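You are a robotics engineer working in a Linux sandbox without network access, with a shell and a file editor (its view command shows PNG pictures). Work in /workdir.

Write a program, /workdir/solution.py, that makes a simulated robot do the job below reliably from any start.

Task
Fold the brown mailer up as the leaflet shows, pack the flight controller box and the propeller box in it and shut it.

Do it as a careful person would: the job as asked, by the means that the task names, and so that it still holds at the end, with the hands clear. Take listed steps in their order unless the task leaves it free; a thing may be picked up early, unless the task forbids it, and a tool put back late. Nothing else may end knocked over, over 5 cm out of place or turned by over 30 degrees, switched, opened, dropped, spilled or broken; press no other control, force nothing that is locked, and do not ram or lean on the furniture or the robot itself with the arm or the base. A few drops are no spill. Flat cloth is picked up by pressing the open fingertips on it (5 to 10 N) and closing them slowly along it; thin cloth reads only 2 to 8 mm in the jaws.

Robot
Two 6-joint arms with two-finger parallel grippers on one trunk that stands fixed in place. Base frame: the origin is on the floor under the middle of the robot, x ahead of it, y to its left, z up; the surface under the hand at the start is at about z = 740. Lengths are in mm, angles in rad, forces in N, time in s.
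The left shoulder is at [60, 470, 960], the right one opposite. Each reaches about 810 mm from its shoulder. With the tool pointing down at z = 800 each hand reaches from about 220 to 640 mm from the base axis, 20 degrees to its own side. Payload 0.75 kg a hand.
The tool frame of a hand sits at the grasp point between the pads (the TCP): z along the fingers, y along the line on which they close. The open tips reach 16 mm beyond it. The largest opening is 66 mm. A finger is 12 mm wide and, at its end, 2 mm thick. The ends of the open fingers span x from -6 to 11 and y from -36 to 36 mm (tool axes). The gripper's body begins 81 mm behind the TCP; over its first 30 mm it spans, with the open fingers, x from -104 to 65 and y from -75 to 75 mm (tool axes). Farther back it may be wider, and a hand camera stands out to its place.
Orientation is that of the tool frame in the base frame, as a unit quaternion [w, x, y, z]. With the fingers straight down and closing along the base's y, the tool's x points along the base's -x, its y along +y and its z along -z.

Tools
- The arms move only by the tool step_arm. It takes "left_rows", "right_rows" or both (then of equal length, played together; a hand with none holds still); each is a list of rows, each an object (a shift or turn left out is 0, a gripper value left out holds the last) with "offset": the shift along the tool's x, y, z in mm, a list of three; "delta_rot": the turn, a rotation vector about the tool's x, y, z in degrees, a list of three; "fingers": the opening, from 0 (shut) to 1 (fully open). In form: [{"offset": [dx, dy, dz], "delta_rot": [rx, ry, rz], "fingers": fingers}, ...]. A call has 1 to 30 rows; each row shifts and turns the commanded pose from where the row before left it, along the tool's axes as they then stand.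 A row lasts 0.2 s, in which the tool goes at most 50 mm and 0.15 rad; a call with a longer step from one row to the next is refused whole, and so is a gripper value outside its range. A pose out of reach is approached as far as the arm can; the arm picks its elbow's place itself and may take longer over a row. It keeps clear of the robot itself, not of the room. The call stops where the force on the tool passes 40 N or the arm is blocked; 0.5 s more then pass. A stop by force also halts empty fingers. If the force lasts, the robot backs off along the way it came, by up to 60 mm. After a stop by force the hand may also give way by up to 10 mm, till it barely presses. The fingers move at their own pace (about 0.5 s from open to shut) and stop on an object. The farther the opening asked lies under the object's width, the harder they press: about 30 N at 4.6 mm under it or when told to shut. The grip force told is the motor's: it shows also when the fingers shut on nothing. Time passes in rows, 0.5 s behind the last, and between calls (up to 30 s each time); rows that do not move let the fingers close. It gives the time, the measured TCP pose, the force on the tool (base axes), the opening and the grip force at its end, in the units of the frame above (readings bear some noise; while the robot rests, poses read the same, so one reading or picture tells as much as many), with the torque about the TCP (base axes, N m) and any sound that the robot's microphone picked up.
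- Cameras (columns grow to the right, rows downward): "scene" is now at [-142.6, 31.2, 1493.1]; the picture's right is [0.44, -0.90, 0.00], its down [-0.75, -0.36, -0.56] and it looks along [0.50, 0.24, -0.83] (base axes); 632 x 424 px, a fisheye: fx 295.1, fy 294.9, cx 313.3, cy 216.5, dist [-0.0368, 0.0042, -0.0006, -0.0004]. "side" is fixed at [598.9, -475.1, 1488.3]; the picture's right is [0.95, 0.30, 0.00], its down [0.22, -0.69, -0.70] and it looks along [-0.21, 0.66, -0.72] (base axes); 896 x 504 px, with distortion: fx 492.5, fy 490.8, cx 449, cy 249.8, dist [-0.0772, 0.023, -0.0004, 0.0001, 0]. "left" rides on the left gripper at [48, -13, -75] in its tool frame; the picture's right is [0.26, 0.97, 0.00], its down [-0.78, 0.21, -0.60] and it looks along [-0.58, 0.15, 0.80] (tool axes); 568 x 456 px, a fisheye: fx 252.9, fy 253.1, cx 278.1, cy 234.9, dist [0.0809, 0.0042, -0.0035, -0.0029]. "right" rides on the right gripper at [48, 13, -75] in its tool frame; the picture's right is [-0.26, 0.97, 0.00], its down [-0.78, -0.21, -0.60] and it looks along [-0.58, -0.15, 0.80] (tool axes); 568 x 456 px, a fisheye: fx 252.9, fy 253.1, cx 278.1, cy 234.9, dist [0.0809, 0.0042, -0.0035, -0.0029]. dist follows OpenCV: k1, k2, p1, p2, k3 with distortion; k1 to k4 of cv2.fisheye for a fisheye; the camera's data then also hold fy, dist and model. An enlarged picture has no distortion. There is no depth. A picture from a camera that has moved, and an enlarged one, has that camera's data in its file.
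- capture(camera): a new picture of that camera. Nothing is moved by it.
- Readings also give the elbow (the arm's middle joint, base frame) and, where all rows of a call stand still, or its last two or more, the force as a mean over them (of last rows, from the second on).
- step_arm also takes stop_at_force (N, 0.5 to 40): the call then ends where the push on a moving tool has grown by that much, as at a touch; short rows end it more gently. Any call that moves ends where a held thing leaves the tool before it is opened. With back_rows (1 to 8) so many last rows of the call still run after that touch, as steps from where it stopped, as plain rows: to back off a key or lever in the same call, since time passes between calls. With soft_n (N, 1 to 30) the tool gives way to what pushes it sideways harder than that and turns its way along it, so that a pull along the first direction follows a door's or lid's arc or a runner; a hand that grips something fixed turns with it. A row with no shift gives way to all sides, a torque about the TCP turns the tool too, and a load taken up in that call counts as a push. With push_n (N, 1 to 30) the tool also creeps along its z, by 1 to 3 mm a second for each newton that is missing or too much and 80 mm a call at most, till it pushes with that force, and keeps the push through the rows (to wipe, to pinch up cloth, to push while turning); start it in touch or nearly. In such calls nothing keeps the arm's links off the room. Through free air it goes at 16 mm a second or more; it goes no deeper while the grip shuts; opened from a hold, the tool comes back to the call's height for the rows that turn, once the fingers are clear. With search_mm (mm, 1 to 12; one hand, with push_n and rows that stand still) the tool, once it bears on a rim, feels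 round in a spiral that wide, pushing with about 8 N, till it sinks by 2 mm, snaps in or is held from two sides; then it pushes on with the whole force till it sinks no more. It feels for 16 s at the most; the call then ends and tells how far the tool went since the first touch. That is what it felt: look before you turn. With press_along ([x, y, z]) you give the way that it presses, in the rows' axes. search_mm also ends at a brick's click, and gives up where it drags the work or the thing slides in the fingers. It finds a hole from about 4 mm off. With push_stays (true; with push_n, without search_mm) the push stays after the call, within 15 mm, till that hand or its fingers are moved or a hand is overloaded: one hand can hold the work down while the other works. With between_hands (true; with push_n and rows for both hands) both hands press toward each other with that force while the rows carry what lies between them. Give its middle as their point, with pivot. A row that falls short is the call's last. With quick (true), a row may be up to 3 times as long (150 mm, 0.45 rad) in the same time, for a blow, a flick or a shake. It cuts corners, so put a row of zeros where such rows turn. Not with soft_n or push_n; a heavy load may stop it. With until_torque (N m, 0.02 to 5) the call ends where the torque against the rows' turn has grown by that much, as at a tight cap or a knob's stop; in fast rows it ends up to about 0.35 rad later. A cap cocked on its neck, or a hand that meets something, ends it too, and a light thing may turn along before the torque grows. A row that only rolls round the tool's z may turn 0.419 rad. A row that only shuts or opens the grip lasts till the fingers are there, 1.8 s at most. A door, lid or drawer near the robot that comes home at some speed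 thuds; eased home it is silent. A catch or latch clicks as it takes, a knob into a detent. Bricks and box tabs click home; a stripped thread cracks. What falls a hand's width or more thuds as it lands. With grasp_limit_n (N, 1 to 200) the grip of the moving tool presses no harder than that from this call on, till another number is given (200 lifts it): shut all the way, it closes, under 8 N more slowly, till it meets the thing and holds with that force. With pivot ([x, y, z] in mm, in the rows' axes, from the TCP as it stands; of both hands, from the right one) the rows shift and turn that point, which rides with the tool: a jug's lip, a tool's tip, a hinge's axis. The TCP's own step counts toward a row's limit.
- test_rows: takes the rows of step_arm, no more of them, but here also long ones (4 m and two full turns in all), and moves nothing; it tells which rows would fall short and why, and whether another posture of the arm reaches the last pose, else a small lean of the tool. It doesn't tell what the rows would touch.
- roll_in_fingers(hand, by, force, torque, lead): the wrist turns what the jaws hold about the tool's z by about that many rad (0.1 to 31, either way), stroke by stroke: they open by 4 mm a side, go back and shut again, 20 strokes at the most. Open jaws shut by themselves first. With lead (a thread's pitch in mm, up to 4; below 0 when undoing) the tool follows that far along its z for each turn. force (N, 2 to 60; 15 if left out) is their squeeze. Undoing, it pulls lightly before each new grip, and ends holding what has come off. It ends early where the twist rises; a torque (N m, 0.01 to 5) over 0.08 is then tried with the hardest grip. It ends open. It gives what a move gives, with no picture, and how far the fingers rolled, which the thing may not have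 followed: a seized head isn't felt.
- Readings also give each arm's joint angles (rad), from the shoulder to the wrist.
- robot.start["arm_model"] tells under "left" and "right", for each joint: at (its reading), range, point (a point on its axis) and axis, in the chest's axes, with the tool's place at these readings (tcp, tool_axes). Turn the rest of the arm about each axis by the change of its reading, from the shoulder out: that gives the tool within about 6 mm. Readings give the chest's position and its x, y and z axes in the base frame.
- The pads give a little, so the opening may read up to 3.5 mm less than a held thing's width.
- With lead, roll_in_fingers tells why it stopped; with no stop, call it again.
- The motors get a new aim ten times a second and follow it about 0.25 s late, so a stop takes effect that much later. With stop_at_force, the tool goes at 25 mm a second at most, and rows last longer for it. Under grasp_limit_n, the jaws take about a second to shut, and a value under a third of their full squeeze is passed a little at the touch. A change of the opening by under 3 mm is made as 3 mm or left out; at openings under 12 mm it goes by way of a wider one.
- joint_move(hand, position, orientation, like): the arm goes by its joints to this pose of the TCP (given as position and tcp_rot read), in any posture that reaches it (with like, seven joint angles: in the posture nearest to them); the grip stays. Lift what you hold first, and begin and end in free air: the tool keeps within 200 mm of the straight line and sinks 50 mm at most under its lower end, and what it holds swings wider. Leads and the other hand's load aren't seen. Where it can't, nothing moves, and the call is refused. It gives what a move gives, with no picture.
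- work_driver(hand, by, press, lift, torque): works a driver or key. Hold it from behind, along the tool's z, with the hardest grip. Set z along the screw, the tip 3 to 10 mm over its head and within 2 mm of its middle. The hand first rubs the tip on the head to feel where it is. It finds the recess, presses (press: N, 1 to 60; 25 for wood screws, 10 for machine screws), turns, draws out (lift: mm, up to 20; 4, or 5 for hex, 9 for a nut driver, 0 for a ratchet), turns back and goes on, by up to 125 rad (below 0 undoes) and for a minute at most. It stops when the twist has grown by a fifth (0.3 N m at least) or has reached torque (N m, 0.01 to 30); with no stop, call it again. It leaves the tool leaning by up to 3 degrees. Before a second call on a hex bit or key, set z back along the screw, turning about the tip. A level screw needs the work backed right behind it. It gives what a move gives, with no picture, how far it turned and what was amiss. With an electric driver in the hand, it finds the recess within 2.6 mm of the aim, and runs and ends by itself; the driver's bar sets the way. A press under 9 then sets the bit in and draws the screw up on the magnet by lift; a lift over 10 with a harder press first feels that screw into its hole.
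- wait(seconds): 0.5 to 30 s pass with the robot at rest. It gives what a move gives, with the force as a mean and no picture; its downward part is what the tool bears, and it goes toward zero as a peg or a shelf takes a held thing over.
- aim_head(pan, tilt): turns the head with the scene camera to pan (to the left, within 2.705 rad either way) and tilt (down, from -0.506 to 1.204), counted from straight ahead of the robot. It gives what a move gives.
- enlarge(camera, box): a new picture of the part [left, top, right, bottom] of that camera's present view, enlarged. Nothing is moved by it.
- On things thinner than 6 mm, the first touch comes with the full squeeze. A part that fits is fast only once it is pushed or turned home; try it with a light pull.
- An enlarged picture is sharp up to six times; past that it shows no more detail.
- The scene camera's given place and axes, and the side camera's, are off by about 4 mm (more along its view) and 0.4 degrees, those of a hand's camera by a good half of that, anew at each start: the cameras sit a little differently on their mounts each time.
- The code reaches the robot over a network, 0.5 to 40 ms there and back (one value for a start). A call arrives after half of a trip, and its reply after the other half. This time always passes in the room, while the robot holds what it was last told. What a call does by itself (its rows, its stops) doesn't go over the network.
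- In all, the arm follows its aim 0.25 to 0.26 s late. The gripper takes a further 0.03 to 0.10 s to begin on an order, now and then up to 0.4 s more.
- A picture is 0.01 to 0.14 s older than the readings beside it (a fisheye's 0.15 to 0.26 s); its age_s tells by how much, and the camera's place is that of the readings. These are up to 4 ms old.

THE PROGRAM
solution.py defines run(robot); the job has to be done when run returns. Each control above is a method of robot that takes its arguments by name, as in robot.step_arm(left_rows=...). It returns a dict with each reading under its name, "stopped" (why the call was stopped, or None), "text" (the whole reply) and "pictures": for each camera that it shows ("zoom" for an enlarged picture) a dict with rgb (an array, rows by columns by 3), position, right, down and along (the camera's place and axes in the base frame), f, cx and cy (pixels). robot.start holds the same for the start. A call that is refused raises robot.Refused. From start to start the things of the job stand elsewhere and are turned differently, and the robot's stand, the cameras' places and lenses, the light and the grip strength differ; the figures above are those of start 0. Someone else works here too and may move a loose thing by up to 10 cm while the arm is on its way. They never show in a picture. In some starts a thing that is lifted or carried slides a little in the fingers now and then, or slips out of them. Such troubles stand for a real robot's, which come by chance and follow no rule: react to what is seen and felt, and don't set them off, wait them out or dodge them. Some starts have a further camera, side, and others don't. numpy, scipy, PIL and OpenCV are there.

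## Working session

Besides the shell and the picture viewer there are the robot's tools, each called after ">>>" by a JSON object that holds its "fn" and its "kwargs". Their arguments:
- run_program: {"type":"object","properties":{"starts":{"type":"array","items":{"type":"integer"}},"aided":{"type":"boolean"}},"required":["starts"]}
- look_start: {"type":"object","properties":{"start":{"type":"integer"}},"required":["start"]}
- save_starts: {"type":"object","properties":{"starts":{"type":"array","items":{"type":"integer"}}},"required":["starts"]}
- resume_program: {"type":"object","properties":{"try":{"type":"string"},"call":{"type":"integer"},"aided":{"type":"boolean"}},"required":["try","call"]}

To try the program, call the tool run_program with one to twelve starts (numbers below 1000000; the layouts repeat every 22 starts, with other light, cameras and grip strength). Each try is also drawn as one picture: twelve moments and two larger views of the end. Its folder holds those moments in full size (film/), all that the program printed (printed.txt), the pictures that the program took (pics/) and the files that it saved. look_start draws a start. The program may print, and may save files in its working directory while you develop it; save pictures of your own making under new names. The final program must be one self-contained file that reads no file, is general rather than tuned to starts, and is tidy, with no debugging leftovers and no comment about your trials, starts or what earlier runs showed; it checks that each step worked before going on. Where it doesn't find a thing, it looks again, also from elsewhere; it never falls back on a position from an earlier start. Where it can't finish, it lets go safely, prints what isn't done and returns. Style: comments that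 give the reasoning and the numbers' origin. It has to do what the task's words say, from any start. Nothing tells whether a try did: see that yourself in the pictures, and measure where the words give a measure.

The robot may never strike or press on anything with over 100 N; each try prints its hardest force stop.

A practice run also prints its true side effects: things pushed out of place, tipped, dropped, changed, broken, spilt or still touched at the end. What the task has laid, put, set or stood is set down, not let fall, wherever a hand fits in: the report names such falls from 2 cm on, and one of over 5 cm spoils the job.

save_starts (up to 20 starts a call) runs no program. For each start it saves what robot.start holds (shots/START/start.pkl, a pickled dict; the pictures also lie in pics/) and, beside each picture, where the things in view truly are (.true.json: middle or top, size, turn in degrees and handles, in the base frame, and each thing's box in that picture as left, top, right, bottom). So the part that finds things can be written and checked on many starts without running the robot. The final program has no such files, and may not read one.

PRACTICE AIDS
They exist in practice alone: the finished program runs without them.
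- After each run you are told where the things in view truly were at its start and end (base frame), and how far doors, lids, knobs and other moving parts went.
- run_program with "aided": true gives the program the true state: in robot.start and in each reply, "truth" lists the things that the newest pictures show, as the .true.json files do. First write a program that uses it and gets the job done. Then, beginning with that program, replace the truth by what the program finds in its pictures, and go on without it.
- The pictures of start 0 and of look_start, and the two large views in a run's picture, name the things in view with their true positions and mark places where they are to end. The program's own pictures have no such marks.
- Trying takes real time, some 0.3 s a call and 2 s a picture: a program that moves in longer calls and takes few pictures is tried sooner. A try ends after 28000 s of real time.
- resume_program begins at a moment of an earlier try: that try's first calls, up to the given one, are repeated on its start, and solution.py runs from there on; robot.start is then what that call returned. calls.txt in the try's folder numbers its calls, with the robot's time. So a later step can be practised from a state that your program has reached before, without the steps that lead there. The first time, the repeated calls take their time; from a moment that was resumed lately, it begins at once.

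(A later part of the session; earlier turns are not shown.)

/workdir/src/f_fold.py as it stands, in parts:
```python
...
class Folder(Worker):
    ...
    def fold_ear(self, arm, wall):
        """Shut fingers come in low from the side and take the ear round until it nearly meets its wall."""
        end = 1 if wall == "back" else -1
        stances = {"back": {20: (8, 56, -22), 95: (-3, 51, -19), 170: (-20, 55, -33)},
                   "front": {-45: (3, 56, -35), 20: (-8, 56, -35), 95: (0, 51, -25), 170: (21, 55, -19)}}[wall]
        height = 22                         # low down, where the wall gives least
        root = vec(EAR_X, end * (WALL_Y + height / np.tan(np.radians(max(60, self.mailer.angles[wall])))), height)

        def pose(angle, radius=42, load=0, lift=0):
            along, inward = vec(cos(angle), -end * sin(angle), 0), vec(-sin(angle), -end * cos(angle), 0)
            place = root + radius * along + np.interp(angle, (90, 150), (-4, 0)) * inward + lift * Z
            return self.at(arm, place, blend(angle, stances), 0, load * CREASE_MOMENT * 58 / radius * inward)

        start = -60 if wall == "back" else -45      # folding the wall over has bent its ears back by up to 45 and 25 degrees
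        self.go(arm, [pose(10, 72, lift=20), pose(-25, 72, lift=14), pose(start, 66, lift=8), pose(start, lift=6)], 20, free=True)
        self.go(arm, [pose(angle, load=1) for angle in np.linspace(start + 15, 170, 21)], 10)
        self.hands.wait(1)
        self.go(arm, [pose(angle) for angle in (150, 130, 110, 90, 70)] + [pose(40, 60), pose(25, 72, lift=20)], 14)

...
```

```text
truly, at the start (base frame, mm): brown mailer middle [329.0, 149.0, 741.0], turned -62.0 degrees; flight controller box middle [305.0, -109.0, 749.0], turned 17.0 degrees; brown mailer inside top [333.0, 151.0, 743.0], turned -62.0 degrees; propeller box middle [367.0, 506.0, 749.0], turned -17.0 degrees; brown mailer right front ear middle [308.0, 7.0, 741.0], turned to -0.0 degrees (shut 90.0, open 0.0); brown mailer front wall middle [252.0, 107.0, 741.0], turned to 0.0 degrees (shut 90.0, open 0.0); brown mailer right outer wall middle [389.0, 39.0, 741.0], turned to -0.0 degrees (shut 90.0, open 0.0); brown mailer right wall top middle [405.0, 9.0, 741.0], turned to 0.0 degrees (shut 90.0, open 0.0); brown mailer right inner wall middle [422.0, -22.0, 741.0], turned to 0.0 degrees (shut 90.0, open 0.0); brown mailer right back ear middle [460.0, 89.0, 741.0], turned to 0.0 degrees (shut 90.0, open 0.0); brown mailer left lid wing middle [433.0, 325.0, 741.0], turned to 0.0 degrees (shut 90.0, open 0.0); brown mailer left back ear middle [351.0, 292.0, 741.0], turned to 0.0 degrees (shut 90.0, open 0.0); small blue pack middle [248.0, -193.0, 749.0], turned -88.0 degrees; small white pack middle [328.0, -193.0, 749.0], turned -86.0 degrees; brown mailer left inner wall middle [237.0, 320.0, 741.0], turned to 0.0 degrees (shut 90.0, open 0.0); brown mailer back wall middle [407.0, 191.0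, 741.0], turned to -0.0 degrees (shut 90.0, open 0.0)
truly, at the end (base frame, mm): brown mailer middle [346.0, 84.0, 741.0], turned -98.0 degrees; flight controller box middle [347.0, 53.0, 752.0], turned 172.0 degrees; brown mailer inside top [350.0, 84.0, 743.0], turned -98.0 degrees; propeller box middle [354.0, 117.0, 752.0], turned -10.0 degrees; small red pack middle [328.0, -297.0, 749.0], turned -93.0 degrees; small white pack middle [248.0, -297.0, 749.0], turned -94.0 degrees; small blue pack middle [328.0, -245.0, 749.0], turned -92.0 degrees; small red pack middle [248.0, -245.0, 749.0], turned -87.0 degrees; small white pack middle [328.0, -193.0, 749.0], turned -86.0 degrees; small blue pack middle [248.0, -193.0, 749.0], turned -88.0 degrees; pack caddy middle [451.0, -245.0, 745.0], turned -90.0 degrees; brown mailer right wall top middle [333.0, -5.0, 805.0], turned to 81.2 degrees (shut 90.0, open 0.0); brown mailer left wall top middle [359.0, 174.0, 805.0], turned to 81.6 degrees (shut 90.0, open 0.0); brown mailer left front ear middle [328.0, 178.0, 772.0], turned to 89.5 degrees (shut 90.0, open 0.0); brown mailer right outer wall middle [333.0, -8.0, 773.0], turned to 89.6 degrees (shut 90.0, open 0.0); brown mailer left outer wall middle [360.0, 177.0, 773.0], turned to 89.6 degrees (shut 90.0, open 0.0)
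truly, parts that move: brown mailer right front ear turns from 90 (shut) to 0 (open) degrees: -0 at the start, -40.8 to 172 on the way, 89.5 at the end; brown mailer front wall turns from 90 (shut) to 0 (open) degrees: 0 at the start, 0 to 150 on the way, 89.2 at the end; brown mailer right outer wall turns from 90 (shut) to 0 (open) degrees: -0 at the start, -0.1 to 90.5 on the way, 89.6 at the end; brown mailer right wall top turns from 90 (shut) to 0 (open) degrees: 0 at the start, 0 to 98.9 on the way, 81.2 at the end; brown mailer right inner wall turns from 90 (shut) to 0 (open) degrees: 0 at the start, -0.1 to 111 on the way, 98.1 at the end; brown mailer right back ear turns from 90 (shut) to 0 (open) degrees: 0 at the start, -75.9 to 172 on the way, 89.5 at the end; brown mailer left lid wing turns from 90 (shut) to 0 (open) degrees: 0 at the start, -15.6 to 172 on the way, 92.1 at the end; brown mailer left back ear turns from 90 (shut) to 0 (open) degrees: 0 at the start, -75.9 to 171.8 on the way, 89.5 at the end

start 16: the program ran to its end; ended at 1095 s after 531 calls; force stops 0; side effects: none; picture: runs/050_start16/film.png
truly, at the start (base frame, mm): brown mailer middle [372.0, 79.0, 741.0], turned -61.0 degrees; flight controller box middle [295.0, -166.0, 749.0], turned -104.0 degrees; brown mailer inside top [375.0, 81.0, 743.0], turned -61.0 degrees; propeller box middle [341.0, 465.0, 749.0], turned 19.0 degrees; brown mailer left lid wing middle [473.0, 256.0, 741.0], turned to 0.0 degrees (shut 90.0, open 0.0); brown mailer front wall middle [295.0, 36.0, 741.0], turned to 0.0 degrees (shut 90.0, open 0.0); brown mailer right front ear middle [352.0, -64.0, 741.0], turned to -0.0 degrees (shut 90.0, open 0.0); brown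 mailer left back ear middle [391.0, 222.0, 741.0], turned to 0.0 degrees (shut 90.0, open 0.0); brown mailer right outer wall middle [433.0, -30.0, 741.0], turned to -0.0 degrees (shut 90.0, open 0.0); brown mailer left front ear middle [240.0, 137.0, 741.0], turned to -0.0 degrees (shut 90.0, open 0.0); brown mailer lid middle [524.0, 164.0, 741.0], turned to -0.0 degrees (shut 90.0, open 0.0); brown mailer right wall top middle [450.0, -60.0, 741.0], turned to 0.0 degrees (shut 90.0, open 0.0); brown mailer tuck flap middle [596.0, 205.0, 741.0], turned to -0.0 degrees (shut 90.0, open 0.0); brown mailer left inner wall middle [277.0, 248.0, 741.0], turned to 0.0 degrees (shut 90.0, open 0.0); brown mailer left wall top middle [293.0, 218.0, 741.0], turned to 0.0 degrees (shut 90.0, open 0.0); brown mailer right inner wall middle [466.0, -90.0, 741.0], turned to 0.0 degrees (shut 90.0, open 0.0)
truly, at the end (base frame, mm): brown mailer middle [362.0, 91.0, 741.0], turned -99.0 degrees; flight controller box middle [363.0, 62.0, 752.0], turned 178.0 degrees; brown mailer inside top [366.0, 91.0, 743.0], turned -99.0 degrees; propeller box middle [369.0, 126.0, 752.0], turned -9.0 degrees; small red pack middle [298.0, -295.0, 749.0], turned -87.0 degrees; small white pack middle [298.0, -347.0, 749.0], turned -94.0 degrees; small blue pack middle [378.0, -295.0, 749.0], turned -92.0 degrees; small red pack middle [378.0, -347.0, 749.0], turned -93.0 degrees; small blue pack middle [298.0, -243.0, 749.0], turned -88.0 degrees; small white pack middle [378.0, -243.0, 749.0], turned -86.0 degrees; pack caddy middle [501.0, -295.0, 745.0], turned -90.0 degrees; brown mailer left wall top middle [376.0, 180.0, 805.0], turned to 80.9 degrees (shut 90.0, open 0.0); brown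 mailer right wall top middle [348.0, 2.0, 805.0], turned to 82.3 degrees (shut 90.0, open 0.0); brown mailer left outer wall middle [376.0, 184.0, 773.0], turned to 89.6 degrees (shut 90.0, open 0.0); brown mailer right outer wall middle [348.0, -1.0, 773.0], turned to 89.6 degrees (shut 90.0, open 0.0); brown mailer left inner wall middle [375.0, 177.0, 775.0], turned to 98.3 degrees (shut 90.0, open 0.0)
truly, parts that move: brown mailer left lid wing turns from 90 (shut) to 0 (open) degrees: 0 at the start, -20.8 to 172 on the way, 95.7 at the end; brown mailer front wall turns from 90 (shut) to 0 (open) degrees: 0 at the start, 0 to 150.3 on the way, 89.2 at the end; brown mailer right front ear turns from 90 (shut) to 0 (open) degrees: -0 at the start, -42 to 172 on the way, 89.5 at the end; brown mailer left back ear turns from 90 (shut) to 0 (open) degrees: 0 at the start, -73.4 to 172 on the way, 89.5 at the end; brown mailer right outer wall turns from 90 (shut) to 0 (open) degrees: -0 at the start, -0.1 to 90.5 on the way, 89.6 at the end; brown mailer left front ear turns from 90 (shut) to 0 (open) degrees: -0 at the start, -36.1 to 172 on the way, 89.5 at the end; brown mailer lid turns from 90 (shut) to 0 (open) degrees: -0 at the start, -58.5 to 91.2 on the way, 91.2 at the end; brown mailer right wall top turns from 90 (shut) to 0 (open) degrees: 0 at the start, 0 to 98.8 on the way, 82.3 at the end

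start 19: the program ran to its end; ended at 1074 s after 514 calls; force stops 0; side effects: none; picture: runs/050_start19/film.png
truly, at the start (base frame, mm): brown mailer middle [328.0, 109.0, 741.0], turned -121.0 degrees; flight controller box middle [388.0, -170.0, 749.0], turned -22.0 degrees; brown mailer inside top [331.0, 107.0, 743.0], turned -121.0 degrees; propeller box middle [324.0, 376.0, 749.0], turned -22.0 degrees; brown mailer left front ear middle [313.0, 252.0, 741.0], turned to -0.0 degrees (shut 90.0, open 0.0); brown mailer left wall top middle [410.0, 246.0, 741.0], turned to 0.0 degrees (shut 90.0, open 0.0); brown mailer left outer wall middle [392.0, 216.0, 741.0], turned to -0.0 degrees (shut 90.0, open 0.0); brown mailer left inner wall middle [428.0, 276.0, 741.0], turned to 0.0 degrees (shut 90.0, open 0.0); brown mailer right outer wall middle [263.0, 2.0, 741.0], turned to -0.0 degrees (shut 90.0, open 0.0); brown mailer right wall top middle [245.0, -28.0, 741.0], turned to 0.0 degrees (shut 90.0, open 0.0); brown mailer right back ear middle [343.0, -34.0, 741.0], turned to 0.0 degrees (shut 90.0, open 0.0); brown mailer front wall middle [252.0, 154.0, 741.0], turned to 0.0 degrees (shut 90.0, open 0.0); brown mailer right inner wall middle [228.0, -57.0, 741.0], turned to 0.0 degrees (shut 90.0, open 0.0); brown mailer left back ear middle [461.0, 163.0, 741.0], turned to 0.0 degrees (shut 90.0, open 0.0); brown mailer right front ear middle [194.0, 55.0, 741.0], turned to -0.0 degrees (shut 90.0, open 0.0); brown mailer back wall middle [403.0, 64.0, 741.0], turned to -0.0 degrees (shut 90.0, open 0.0)
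truly, at the end (base frame, mm): brown mailer middle [367.0, 83.0, 741.0], turned -93.0 degrees; flight controller box middle [366.0, 55.0, 752.0], turned -5.0 degrees; brown mailer inside top [371.0, 83.0, 743.0], turned -93.0 degrees; propeller box middle [366.0, 120.0, 752.0], turned 175.0 degrees; small blue pack middle [328.0, -295.0, 749.0], turned -92.0 degrees; small red pack middle [328.0, -347.0, 749.0], turned -93.0 degrees; small red pack middle [248.0, -295.0, 749.0], turned -87.0 degrees; small white pack middle [248.0, -347.0, 749.0], turned -94.0 degrees; small white pack middle [328.0, -243.0, 749.0], turned -86.0 degrees; small blue pack middle [248.0, -243.0, 749.0], turned -88.0 degrees; pack caddy middle [451.0, -295.0, 745.0], turned -90.0 degrees; brown mailer left wall top middle [372.0, 173.0, 805.0], turned to 81.4 degrees (shut 90.0, open 0.0); brown mailer right wall top middle [363.0, -7.0, 805.0], turned to 81.1 degrees (shut 90.0, open 0.0); brown mailer left outer wall middle [372.0, 177.0, 773.0], turned to 89.6 degrees (shut 90.0, open 0.0); brown mailer right outer wall middle [363.0, -10.0, 773.0], turned to 89.6 degrees (shut 90.0, open 0.0); brown mailer left inner wall middle [372.0, 170.0, 775.0], turned to 97.9 degrees (shut 90.0, open 0.0)
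truly, parts that move: brown mailer left front ear turns from 90 (shut) to 0 (open) degrees: -0 at the start, -35.7 to 172 on the way, 89.5 at the end; brown mailer left wall top turns from 90 (shut) to 0 (open) degrees: 0 at the start, -0.4 to 98.8 on the way, 81.4 at the end; brown mailer left outer wall turns from 90 (shut) to 0 (open) degrees: -0 at the start, -2.3 to 90.5 on the way, 89.6 at the end; brown mailer left inner wall turns from 90 (shut) to 0 (open) degrees: 0 at the start, 0 to 109.9 on the way, 97.9 at the end; brown mailer right outer wall turns from 90 (shut) to 0 (open) degrees: -0 at the start, -0.1 to 90.5 on the way, 89.6 at the end; brown mailer right wall top turns from 90 (shut) to 0 (open) degrees: 0 at the start, 0 to 98.9 on the way, 81.1 at the end; brown mailer right back ear turns from 90 (shut) to 0 (open) degrees: 0 at the start, -72.8 to 172 on the way, 89.5 at the end; brown mailer front wall turns from 90 (shut) to 0 (open) degrees: 0 at the start, 0 to 149.8 on the way, 89.2 at the end

start 20: the program ran to its end; ended at 1073 s after 509 calls; force stops 0; side effects: none; picture: runs/050_start20/film.png
truly, at the start (base frame, mm): brown mailer middle [407.0, 248.0, 741.0], turned -168.0 degrees; flight controller box middle [350.0, -111.0, 749.0], turned -147.0 degrees; brown mailer inside top [407.0, 244.0, 743.0], turned -168.0 degrees; propeller box middle [356.0, 465.0, 749.0], turned -125.0 degrees; brown mailer right lid wing middle [341.0, 55.0, 741.0], turned to 0.0 degrees (shut 90.0, open 0.0); brown mailer right back ear middle [313.0, 139.0, 741.0], turned to 0.0 degrees (shut 90.0, open 0.0); brown mailer lid middle [444.0, 78.0, 741.0], turned to -0.0 degrees (shut 90.0, open 0.0); brown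 mailer front wall middle [388.0, 334.0, 741.0], turned to 0.0 degrees (shut 90.0, open 0.0); brown mailer tuck flap middle [462.0, -3.0, 741.0], turned to -0.0 degrees (shut 90.0, open 0.0); brown mailer right wall top middle [250.0, 214.0, 741.0], turned to 0.0 degrees (shut 90.0, open 0.0); brown mailer right inner wall middle [217.0, 207.0, 741.0], turned to 0.0 degrees (shut 90.0, open 0.0); brown mailer right outer wall middle [284.0, 221.0, 741.0], turned to -0.0 degrees (shut 90.0, open 0.0); brown mailer back wall middle [426.0, 162.0, 741.0], turned to -0.0 degrees (shut 90.0, open 0.0); brown mailer right front ear middle [276.0, 308.0, 741.0], turned to -0.0 degrees (shut 90.0, open 0.0); brown mailer left front ear middle [500.0, 358.0, 741.0], turned to -0.0 degrees (shut 90.0, open 0.0); small blue pack middle [248.0, -243.0, 749.0], turned -88.0 degrees
truly, at the end (base frame, mm): brown mailer middle [373.0, 89.0, 741.0], turned -98.0 degrees; flight controller box middle [365.0, 61.0, 752.0], turned 171.0 degrees; brown mailer inside top [377.0, 88.0, 743.0], turned -98.0 degrees; propeller box middle [382.0, 126.0, 752.0], turned 172.0 degrees; small blue pack middle [328.0, -295.0, 749.0], turned -92.0 degrees; small red pack middle [328.0, -347.0, 749.0], turned -93.0 degrees; small red pack middle [248.0, -295.0, 749.0], turned -87.0 degrees; small white pack middle [248.0, -347.0, 749.0], turned -94.0 degrees; small white pack middle [328.0, -243.0, 749.0], turned -86.0 degrees; small blue pack middle [248.0, -243.0, 749.0], turned -88.0 degrees; pack caddy middle [451.0, -295.0, 745.0], turned -90.0 degrees; brown mailer left wall top middle [386.0, 178.0, 805.0], turned to 80.7 degrees (shut 90.0, open 0.0); brown mailer right wall top middle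 [360.0, 0.0, 805.0], turned to 81.3 degrees (shut 90.0, open 0.0); brown mailer left outer wall middle [386.0, 181.0, 773.0], turned to 89.6 degrees (shut 90.0, open 0.0); brown mailer left inner wall middle [385.0, 174.0, 775.0], turned to 98.6 degrees (shut 90.0, open 0.0); brown mailer left lid wing middle [385.0, 168.0, 779.0], turned to 95.0 degrees (shut 90.0, open 0.0)
truly, parts that move: brown mailer right lid wing turns from 90 (shut) to 0 (open) degrees: 0 at the start, 0 to 172 on the way, 94.5 at the end; brown mailer right back ear turns from 90 (shut) to 0 (open) degrees: 0 at the start, -73.1 to 172 on the way, 89.5 at the end; brown mailer lid turns from 90 (shut) to 0 (open) degrees: -0 at the start, -57.1 to 91.3 on the way, 91.2 at the end; brown mailer front wall turns from 90 (shut) to 0 (open) degrees: 0 at the start, 0 to 150.2 on the way, 89.2 at the end; brown mailer tuck flap turns from 90 (shut) to 0 (open) degrees: -0 at the start, -0 to 134.2 on the way, 88.4 at the end; brown mailer right wall top turns from 90 (shut) to 0 (open) degrees: 0 at the start, 0 to 98.7 on the way, 81.3 at the end; brown mailer right inner wall turns from 90 (shut) to 0 (open) degrees: 0 at the start, -0.1 to 101.8 on the way, 97.9 at the end; brown mailer right outer wall turns from 90 (shut) to 0 (open) degrees: -0 at the start, -0.1 to 90.5 on the way, 89.6 at the end
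```

```bash
cd /workdir; for s in 0 1 3 5 7 9 12 13 14 16 19 20; do echo "--- $s: $(grep -c '^-- ' runs/050_start$s/log.txt) steps; $(grep '^== stage' runs/050_start$s/log.txt | tail -1); $(grep 'side view' runs/050_start$s/log.txt | tr '\n' ' ')"; grep '^-- ' runs/050_start$s/log.txt | sed 's/^-- //; s/folding the //; s/the //g; s/ wall//; s/flight controller box/FC/; s/propeller box/PB/; s/ False//; s/ True/T/' | tr '\n' ';'; echo; grep 'SHORT\|Trouble' runs/050_start$s/log.txt | cut -c1-170 | head -4; done
```

```text
--- 0: 20 steps; == stage shut call 487 t1039 real 1551; side view 90 78 
FC 0;FC 1;PB 0;PB 1;FC 0;lifting back;raising back;raising front;right ears in;left ears in;locking left side;locking left side;locking right side;FCT 0;PBT 0;flap and left wing;flap and left wing;flap and right wing;flap and right wing;shutting lid;
--- 1: 20 steps; == stage shut call 549 t1142 real 1699; side view 90 78 
FC 0;FC 1;PB 0;PB 1;FC 0;lifting back;raising back;raising back;raising front;right ears in;left ears in;locking left side;locking right side;FCT 0;PBT 0;flap and left wing;flap and left wing;flap and right wing;flap and right wing;shutting lid;
--- 3: 19 steps; == stage shut call 499 t1033 real 1561; side view 90 78 
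FC 0;FC 1;PB 0;PB 1;FC 0;lifting back;raising back;raising front;right ears in;left ears in;locking left side;locking right side;FCT 0;PBT 0;flap and left wing;flap and left wing;flap and right wing;flap and right wing;shutting lid;
--- 5: 21 steps; == stage roll_sides call 372 t773 real 1165; 
FC 0;FC 1;FC 2;PB 0;PB 1;FC 0;lifting back;raising back;raising front;right ears in;right ears in;left ears in;locking left side;locking right side;FCT 0;FCT 1;FCT 2;FCT 3;FCT 4;FCT 5;FCT 6;
    raise Trouble(f"the {box.name} could not be moved")
<run_path>.Trouble: the flight controller box could not be moved
--- 7: 22 steps; == stage shut call 530 t1085 real 1664; side view 90 78 
FC 0;FC 1;PB 0;PB 1;FC 0;lifting back;raising back;raising front;right ears in;right ears in;left ears in;locking left side;locking right side;FCT 0;PBT 0;PBT 1;PBT 2;flap and left wing;flap and left wing;flap and right wing;flap and right wing;shutting lid;
--- 9: 21 steps; == stage roll_sides call 364 t777 real 1136; 
FC 0;FC 1;PB 0;PB 1;FC 0;lifting back;raising back;raising back;raising front;right ears in;right ears in;left ears in;locking left side;locking right side;FCT 0;FCT 1;FCT 2;FCT 3;FCT 4;FCT 5;FCT 6;
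  SHORT call 192 ["right hand out of reach, approached as far as the arm can: row 2 (row 2: the arm would meet the robot's body; short by 13.0 mm and 0.017 rad)"]
    raise Trouble(f"the {box.name} could not be moved")
<run_path>.Trouble: the flight controller box could not be moved
--- 12: 15 steps; == stage roll_left call 284 t613 real 938; 
FC 0;FC 1;PB 0;PB 1;FC 0;lifting back;raising back;raising front;right ears in;left ears in;locking left side;locking right side;locking right side;locking right side;locking right side;
    raise Trouble(f"{what} did not work in {tries} tries")
<run_path>.Trouble: locking the right side wall did not work in 4 tries
--- 13: 21 steps; == stage shut call 516 t1086 real 1614; side view 90 81 
FC 0;FC 1;PB 0;PB 1;FC 0;lifting back;raising back;raising front;raising front;right ears in;right ears in;left ears in;locking left side;locking right side;FCT 0;PBT 0;flap and left wing;flap and left wing;flap and right wing;flap and right wing;shutting lid;
--- 14: 21 steps; == stage shut call 552 t1184 real 1725; side view -24 75 side view 90 78 
FC 0;FC 1;PB 0;PB 1;FC 0;lifting back;raising back;raising back;raising front;right ears in;right ears in;left ears in;locking left side;locking right side;FCT 0;PBT 0;flap and left wing;flap and right wing;flap and right wing;shutting lid;shutting lid;
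--- 16: 20 steps; == stage shut call 531 t1095 real 1625; side view 90 75 
FC 0;FC 1;PB 0;PB 1;FC 0;lifting back;raising back;raising front;right ears in;right ears in;left ears in;locking left side;locking right side;FCT 0;PBT 0;flap and left wing;flap and left wing;flap and right wing;flap and right wing;shutting lid;
--- 19: 20 steps; == stage shut call 514 t1074 real 1616; side view 90 78 
FC 0;FC 1;PB 0;PB 1;FC 0;lifting back;raising back;raising front;right ears in;right ears in;left ears in;locking left side;locking right side;FCT 0;PBT 0;flap and left wing;flap and left wing;flap and right wing;flap and right wing;shutting lid;
--- 20: 20 steps; == stage shut call 509 t1073 real 1696; side view 90 78 
FC 0;FC 1;PB 0;PB 1;FC 0;lifting back;raising back;raising front;right ears in;right ears in;left ears in;locking left side;locking right side;FCT 0;PBT 0;flap and left wing;flap and left wing;flap and right wing;flap and right wing;shutting lid;
```

```bash
cd /workdir; f(){ grep -v '^  File\|^    \|^Traceback\|^$\|^lag\|^align\|^hold' | sed 's/LFE=90 LBE=90 LO=90 LT=81 LI=99 //; s/ RFE=90 RBE=90 RO=90 RT=81 RI=99//; s/front=90 back=90 //; s/, 741.0\]/]/' | cut -c1-${1:-170}; }; for s in 3 20; do echo "--- $s"; sed -n '/stage pack_both/,/stage fold_lid_parts/p' runs/050_start$s/log.txt | f 150| grep -v '^look.*\(LW\|RW\)=[0-7]' | head -60; done
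```

```text
--- 3
== stage pack_both call 362 t753 real 1080
-- folding the flap and the left wing
[pinched] M[358.0, 88.0] y-91.0 t0 front=89 back=90 lid=-22 LW=3 RI=97  | l [ 55 116 204] e[ 0 2 -1] F[ 2 -2 1] g2 | r [ 32 -10 18] e[ 1 -1 -0] F[-2 0
[135] M[358.0, 88.0] y-91.0 t0 front=89 back=90 lid=-20 flap=132 LW=3 RI=97  | l [ 56 60 152] e[1 0 3] F[-0 -3 5] g2 | r [ 32 -10 18] e[ 1 -1 -0] F[-2
[flap] M[358.0, 88.0] y-91.0 t0 lid=-21 RI=97  | l [195 30 230] e[0 0 0] F[-0 4 -2] g36 | r [ 33 -10 18] e[ 1 -1 -0] F[-0 -1 17] g0
wing -15.02 20.41 43.64
wing -10.41 33.71 43.82
wing -6.48 52.91 42.53
wing -12.56 83.22 53.9
look 0.61 [359.2  87.1] -91.36 front=89 back=90 lid=-16 flap=65 LW=81 
wing -16.04 106.44 45.21
[w90] M[358.0, 88.0] y-91.0 t0 front=90 back=91 lid=-19 LW=33 RI=97  | l [ 72 53 120] e[-4 1 1] F[ 1 -0 -2] g50 | r [33 -9 18] e[ 1 -0 -0] F[-1 0 18] 
[w140] M[358.0, 88.0] y-91.0 t0 front=90 back=91 lid=-20 flap=68 LW=31 RI=97  | l [ 59 70 122] e[ 1 2 -0] F[ 2 -4 1] g29 | r [33 -9 18] e[ 1 -0 -0] F[
[wing] M[358.0, 88.0] y-91.0 t0 front=90 back=91 lid=-19 LW=21 RI=97  | l [196 67 120] e[0 0 0] F[-0 -4 1] g54 | r [33 -9 18] e[ 1 -0 -0] F[-0 0 18] g
-- folding the flap and the left wing
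wing -15.43 47.76 45.89
wing -15.31 70.33 45.84
look 0.64 [359.2  86.9] -91.27 front=89 back=90 lid=-15 flap=68 LW=88 
wing -15.51 90.77 43.29
[w90] M[358.0, 88.0] y-91.0 t0 front=90 back=91 lid=-18 LW=89 RI=97  | l [ 84 56 123] e[-1 0 1] F[ 0 4 -3] g54 | r [ 31 -13 18] e[ 1 -1 0] F[-3 2 16] 
[w140] M[358.0, 88.0] y-91.0 t0 lid=-24 flap=68 LW=124 RI=97  | l [ 64 69 123] e[6 5 0] F[ 4 -4 1] g32 | r [ 31 -13 18] e[ 1 -1 0] F[-2 3 17] g0
[wing] M[358.0, 88.0] y-91.0 t0 lid=-23 RI=97  | l [195 64 122] e[0 0 0] F[-1 -5 1] g54 | r [ 31 -14 18] e[ 1 -2 -0] F[ 1 2 16] g0
-- folding the flap and the right wing
wing -11.78 12.25 41.89
wing -4.53 24.94 43.36
wing -1.62 45.51 44.74
wing -3.31 72.38 48.95
wing -12.15 94.93 50.52
[w90] M[360.0, 85.0] y-91.0 t0 front=90 back=91 RI=97 RW=31  | l [38 -9 21] e[-1 1 0] F[-1 1 18] g0 | r [ 81 44 114] e[-2 2 1] F[ 3 -3 2] g54
[w140] M[360.0, 85.0] y-91.0 t0 front=90 back=91 lid=-19 flap=68 RW=31  | l [38 -9 21] e[-1 1 0] F[ 0 1 19] g0 | r [ 59 71 124] e[0 4 2] F[ 5 -5 3] g2
[wing] M[359.0, 85.0] y-91.0 t0 front=90 back=91 lid=-19 LW=98 RI=97 RW=21  | l [38 -9 21] e[-1 1 0] F[-0 0 19] g0 | r [195 66 120] e[0 0 0] F[-2 3 -3
-- folding the flap and the right wing
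wing -12.82 49.12 42.92
wing -10.43 71.69 42.57
look 0.52 [360.9  83.3] -91.59 front=89 back=90 lid=-11 flap=65 LW=99 RW=90 
wing -11.35 95.86 42.25
[w90] M[359.0, 85.0] y-91.0 t0 front=90 back=91 lid=-16 RI=97 RW=93  | l [35 -9 21] e[ 0 0 -0] F[-0 1 19] g0 | r [ 80 52 121] e[-2 2 1] F[ 5 -3 2] g55
[w140] M[359.0, 85.0] y-91.0 t0 lid=-24 flap=68 RW=129  | l [35 -9 21] e[ 0 0 -0] F[-1 1 19] g0 | r [ 60 72 123] e[2 8 0] F[ 5 -4 2] g31
[wing] M[360.0, 85.0] y-91.0 t0 lid=-20 LW=98 RI=97  | l [35 -9 21] e[ 0 0 -0] F[-0 -0 20] g0 | r [193 63 120] e[0 0 0] F[-2 4 -4] g55
== stage fold_lid_parts call 470 t960 real 1466
--- 20
== stage pack_both call 371 t800 real 1226
-- folding the flap and the left wing
[pinched] M[369.0, 92.0] y-93.0 t0 front=89 back=90 lid=-24 LW=3  | l [ 56 118 203] e[ 1 2 -0] F[ 2 -6 -0] g2 | r [ 29 -10 21] e[-0 -0 -0] F[-1 1 18] 
[135] M[369.0, 92.0] y-93.0 t0 front=89 back=90 lid=-23 flap=134 LW=3  | l [ 56 62 151] e[1 1 1] F[ 2 -4 4] g2 | r [ 29 -11 21] e[-0 -1 -0] F[-2 1 18]
[flap] M[369.0, 92.0] y-93.0 t0 lid=-25  | l [195 34 230] e[0 0 0] F[ 0 4 -3] g36 | r [ 29 -11 21] e[-0 -1 -0] F[-0 1 19] g0
wing -18.69 20.7 44.1
wing -12.09 33.77 42.92
wing -6.46 51.22 41.47
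wing -10.78 77.1 49.41
wing -17.07 99.89 49.34
[w90] M[369.0, 91.0] y-93.0 t0 front=90 back=91 lid=-21 LW=34  | l [ 77 50 119] e[-4 1 2] F[ 1 1 -3] g53 | r [ 30 -11 21] e[-0 -1 -0] F[-0 -0 18] g0
[w140] M[369.0, 91.0] y-93.0 t0 front=90 back=91 lid=-23 flap=70 LW=30  | l [ 61 73 122] e[3 2 1] F[ 1 -4 1] g30 | r [ 30 -11 21] e[-0 -1 -0] F[ 1 -0 
[wing] M[369.0, 92.0] y-92.0 t0 front=90 back=91 LW=19  | l [198 71 122] e[0 0 0] F[-1 -4 1] g54 | r [ 30 -11 21] e[-1 -2 -0] F[ 1 0 18] g0
-- folding the flap and the left wing
wing -17.79 48.37 42.98
wing -16.37 69.95 42.39
look 0.61 [368.7  95.2] -92.09 front=89 back=90 lid=-16 flap=76 LW=91 
wing -16.87 93.3 42.93
[w90] M[370.0, 93.0] y-92.0 t0 front=90 back=91 lid=-21 LW=92  | l [ 83 57 121] e[-2 1 -0] F[ 1 5 -3] g54 | r [ 30 -12 21] e[-0 -0 -0] F[-4 3 17] g0
[w140] M[369.0, 93.0] y-92.0 t0 lid=-27 flap=70 LW=130  | l [ 62 73 122] e[ 4 5 -0] F[ 3 -6 1] g30 | r [ 30 -12 21] e[-0 -0 -0] F[-3 2 17] g0
[wing] M[369.0, 93.0] y-92.0 t0 lid=-27  | l [196 66 121] e[0 0 0] F[-1 -4 3] g54 | r [ 31 -12 21] e[-0 -1 -0] F[-2 2 17] g0
look 0.63 [368.5  94.8] -92.11 front=89 back=90 lid=-24 flap=68 LW=99 
-- folding the flap and the right wing
wing -15.46 9.46 44.03
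wing -6.57 19.63 42.91
wing -1.4 34.48 42.48
wing 0.59 54.54 44.69
wing -10.19 84.43 58.55
look 0.51 [368.1  93.7] -92.02 front=89 back=90 lid=-10 flap=66 LW=97 RW=89 
wing -10.36 105.46 42.21
[w90] M[369.0, 93.0] y-93.0 t0 front=90 back=91 lid=-13 RW=35  | l [37 -9 21] e[ 1 -0 -0] F[-1 0 18] g0 | r [ 74 48 118] e[-2 0 1] F[ 4 -3 2] g49
[w140] M[369.0, 93.0] y-93.0 t0 lid=-18 flap=70 RW=30  | l [37 -9 21] e[ 1 -0 -0] F[-1 1 17] g0 | r [ 61 68 121] e[ 2 4 -0] F[ 4 -5 3] g30
[wing] M[368.0, 93.0] y-93.0 t0 front=90 back=91 lid=-20 LW=96 RW=19  | l [ 37 -10 21] e[ 0 -1 -0] F[-0 -0 18] g0 | r [198 65 119] e[0 0 0] F[-3 4 -4]
-- folding the flap and the right wing
wing -11.29 46.15 41.73
wing -8.52 68.8 44.55
look 0.58 [367.2  93.8] -93.07 front=89 back=90 lid=-9 flap=66 LW=97 RW=89 
wing -9.05 91.37 45.37
[w90] M[368.0, 93.0] y-93.0 t0 front=90 back=91 lid=-13 RW=89  | l [ 35 -11 21] e[ 0 -0 -0] F[-1 2 18] g0 | r [ 84 48 119] e[-2 -0 1] F[ 3 -3 2] g56
[w140] M[368.0, 93.0] y-93.0 t0 lid=-22 flap=70 RW=130  | l [ 35 -11 21] e[ 0 -0 -0] F[-1 1 18] g0 | r [ 60 68 122] e[2 4 0] F[ 4 -4 1] g30
[wing] M[368.0, 93.0] y-93.0 t0 lid=-19 LW=96  | l [ 35 -11 21] e[ 0 -0 -0] F[-0 1 18] g0 | r [195 63 122] e[0 0 0] F[-2 4 -3] g54
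look 0.67 [366.2  93.8] -93.19 front=89 back=90 lid=-17 flap=67 LW=98 RW=94 
== stage fold_lid_parts call 481 t1002 real 1607
```

```bash
cd /workdir; cp -r src bak/src_0450; wc -l src/*; cat dev/b.sh dev/l.sh dev/r.sh dev/final.sh
```

```text
    7 src/_head.txt
   71 src/a_geom.py
  220 src/b_arm.py
   95 src/c_card.py
  330 src/d_eyes.py
   66 src/d_find.py
  234 src/e_work.py
  277 src/f_fold.py
  205 src/f_pack.py
  171 src/g_lid.py
   27 src/z_run.py
 1703 total
#!/bin/bash
# dev build: b.sh 'body of run'
cd /workdir; (cat src/[a-y]_*.py dev/h.py; echo; cat ${2:-/dev/null}; echo "WORKER = [c for c in list(globals().values()) if isinstance(c, type) and issubclass(c, Worker)][-1]"; echo "def run(robot):"; echo "    $1") > solution.py; python3 -m py_compile solution.py && date
#!/bin/bash
# l.sh RUN [from-pattern] : logs of all starts of a run
for d in /workdir/runs/$1_*; do echo "--- $(basename $d)"; sed -n "/${2:-.}/,\$p" $d/log.txt | grep -v '^  File\|^    \|^Traceback\|^$\|^lag' | cut -c1-${3:-250}; done; date
#!/bin/bash
# r.sh run cols scale [first count] : montage of check pictures + log
cd /workdir/runs/$1*; f=$(ls chk*.png 2>/dev/null| tail -n +${4:-1} | head -${5:-99}); [ -n "$f" ] && python3 - $2 $3 $f <<'P'
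import sys;sys.path.insert(0,'/workdir/dev')
from mont import mont
mont(sys.argv[3:],int(sys.argv[1]),'/workdir/view/a.png',float(sys.argv[2]),labels=[' ']*99)
P
[ -z "$4" ] && cat log.txt; date
#!/bin/bash
# final build: no dev hooks
cd /workdir; (cat src/_head.txt src/[a-z]_*.py) | grep -vE '^\s*(trace\(|check\(|keep\(|D\.)' > solution.py; python3 -m py_compile solution.py && grep -nE 'trace\(|check\(|keep\(|\bD\.' solution.py; wc -l solution.py; date
```

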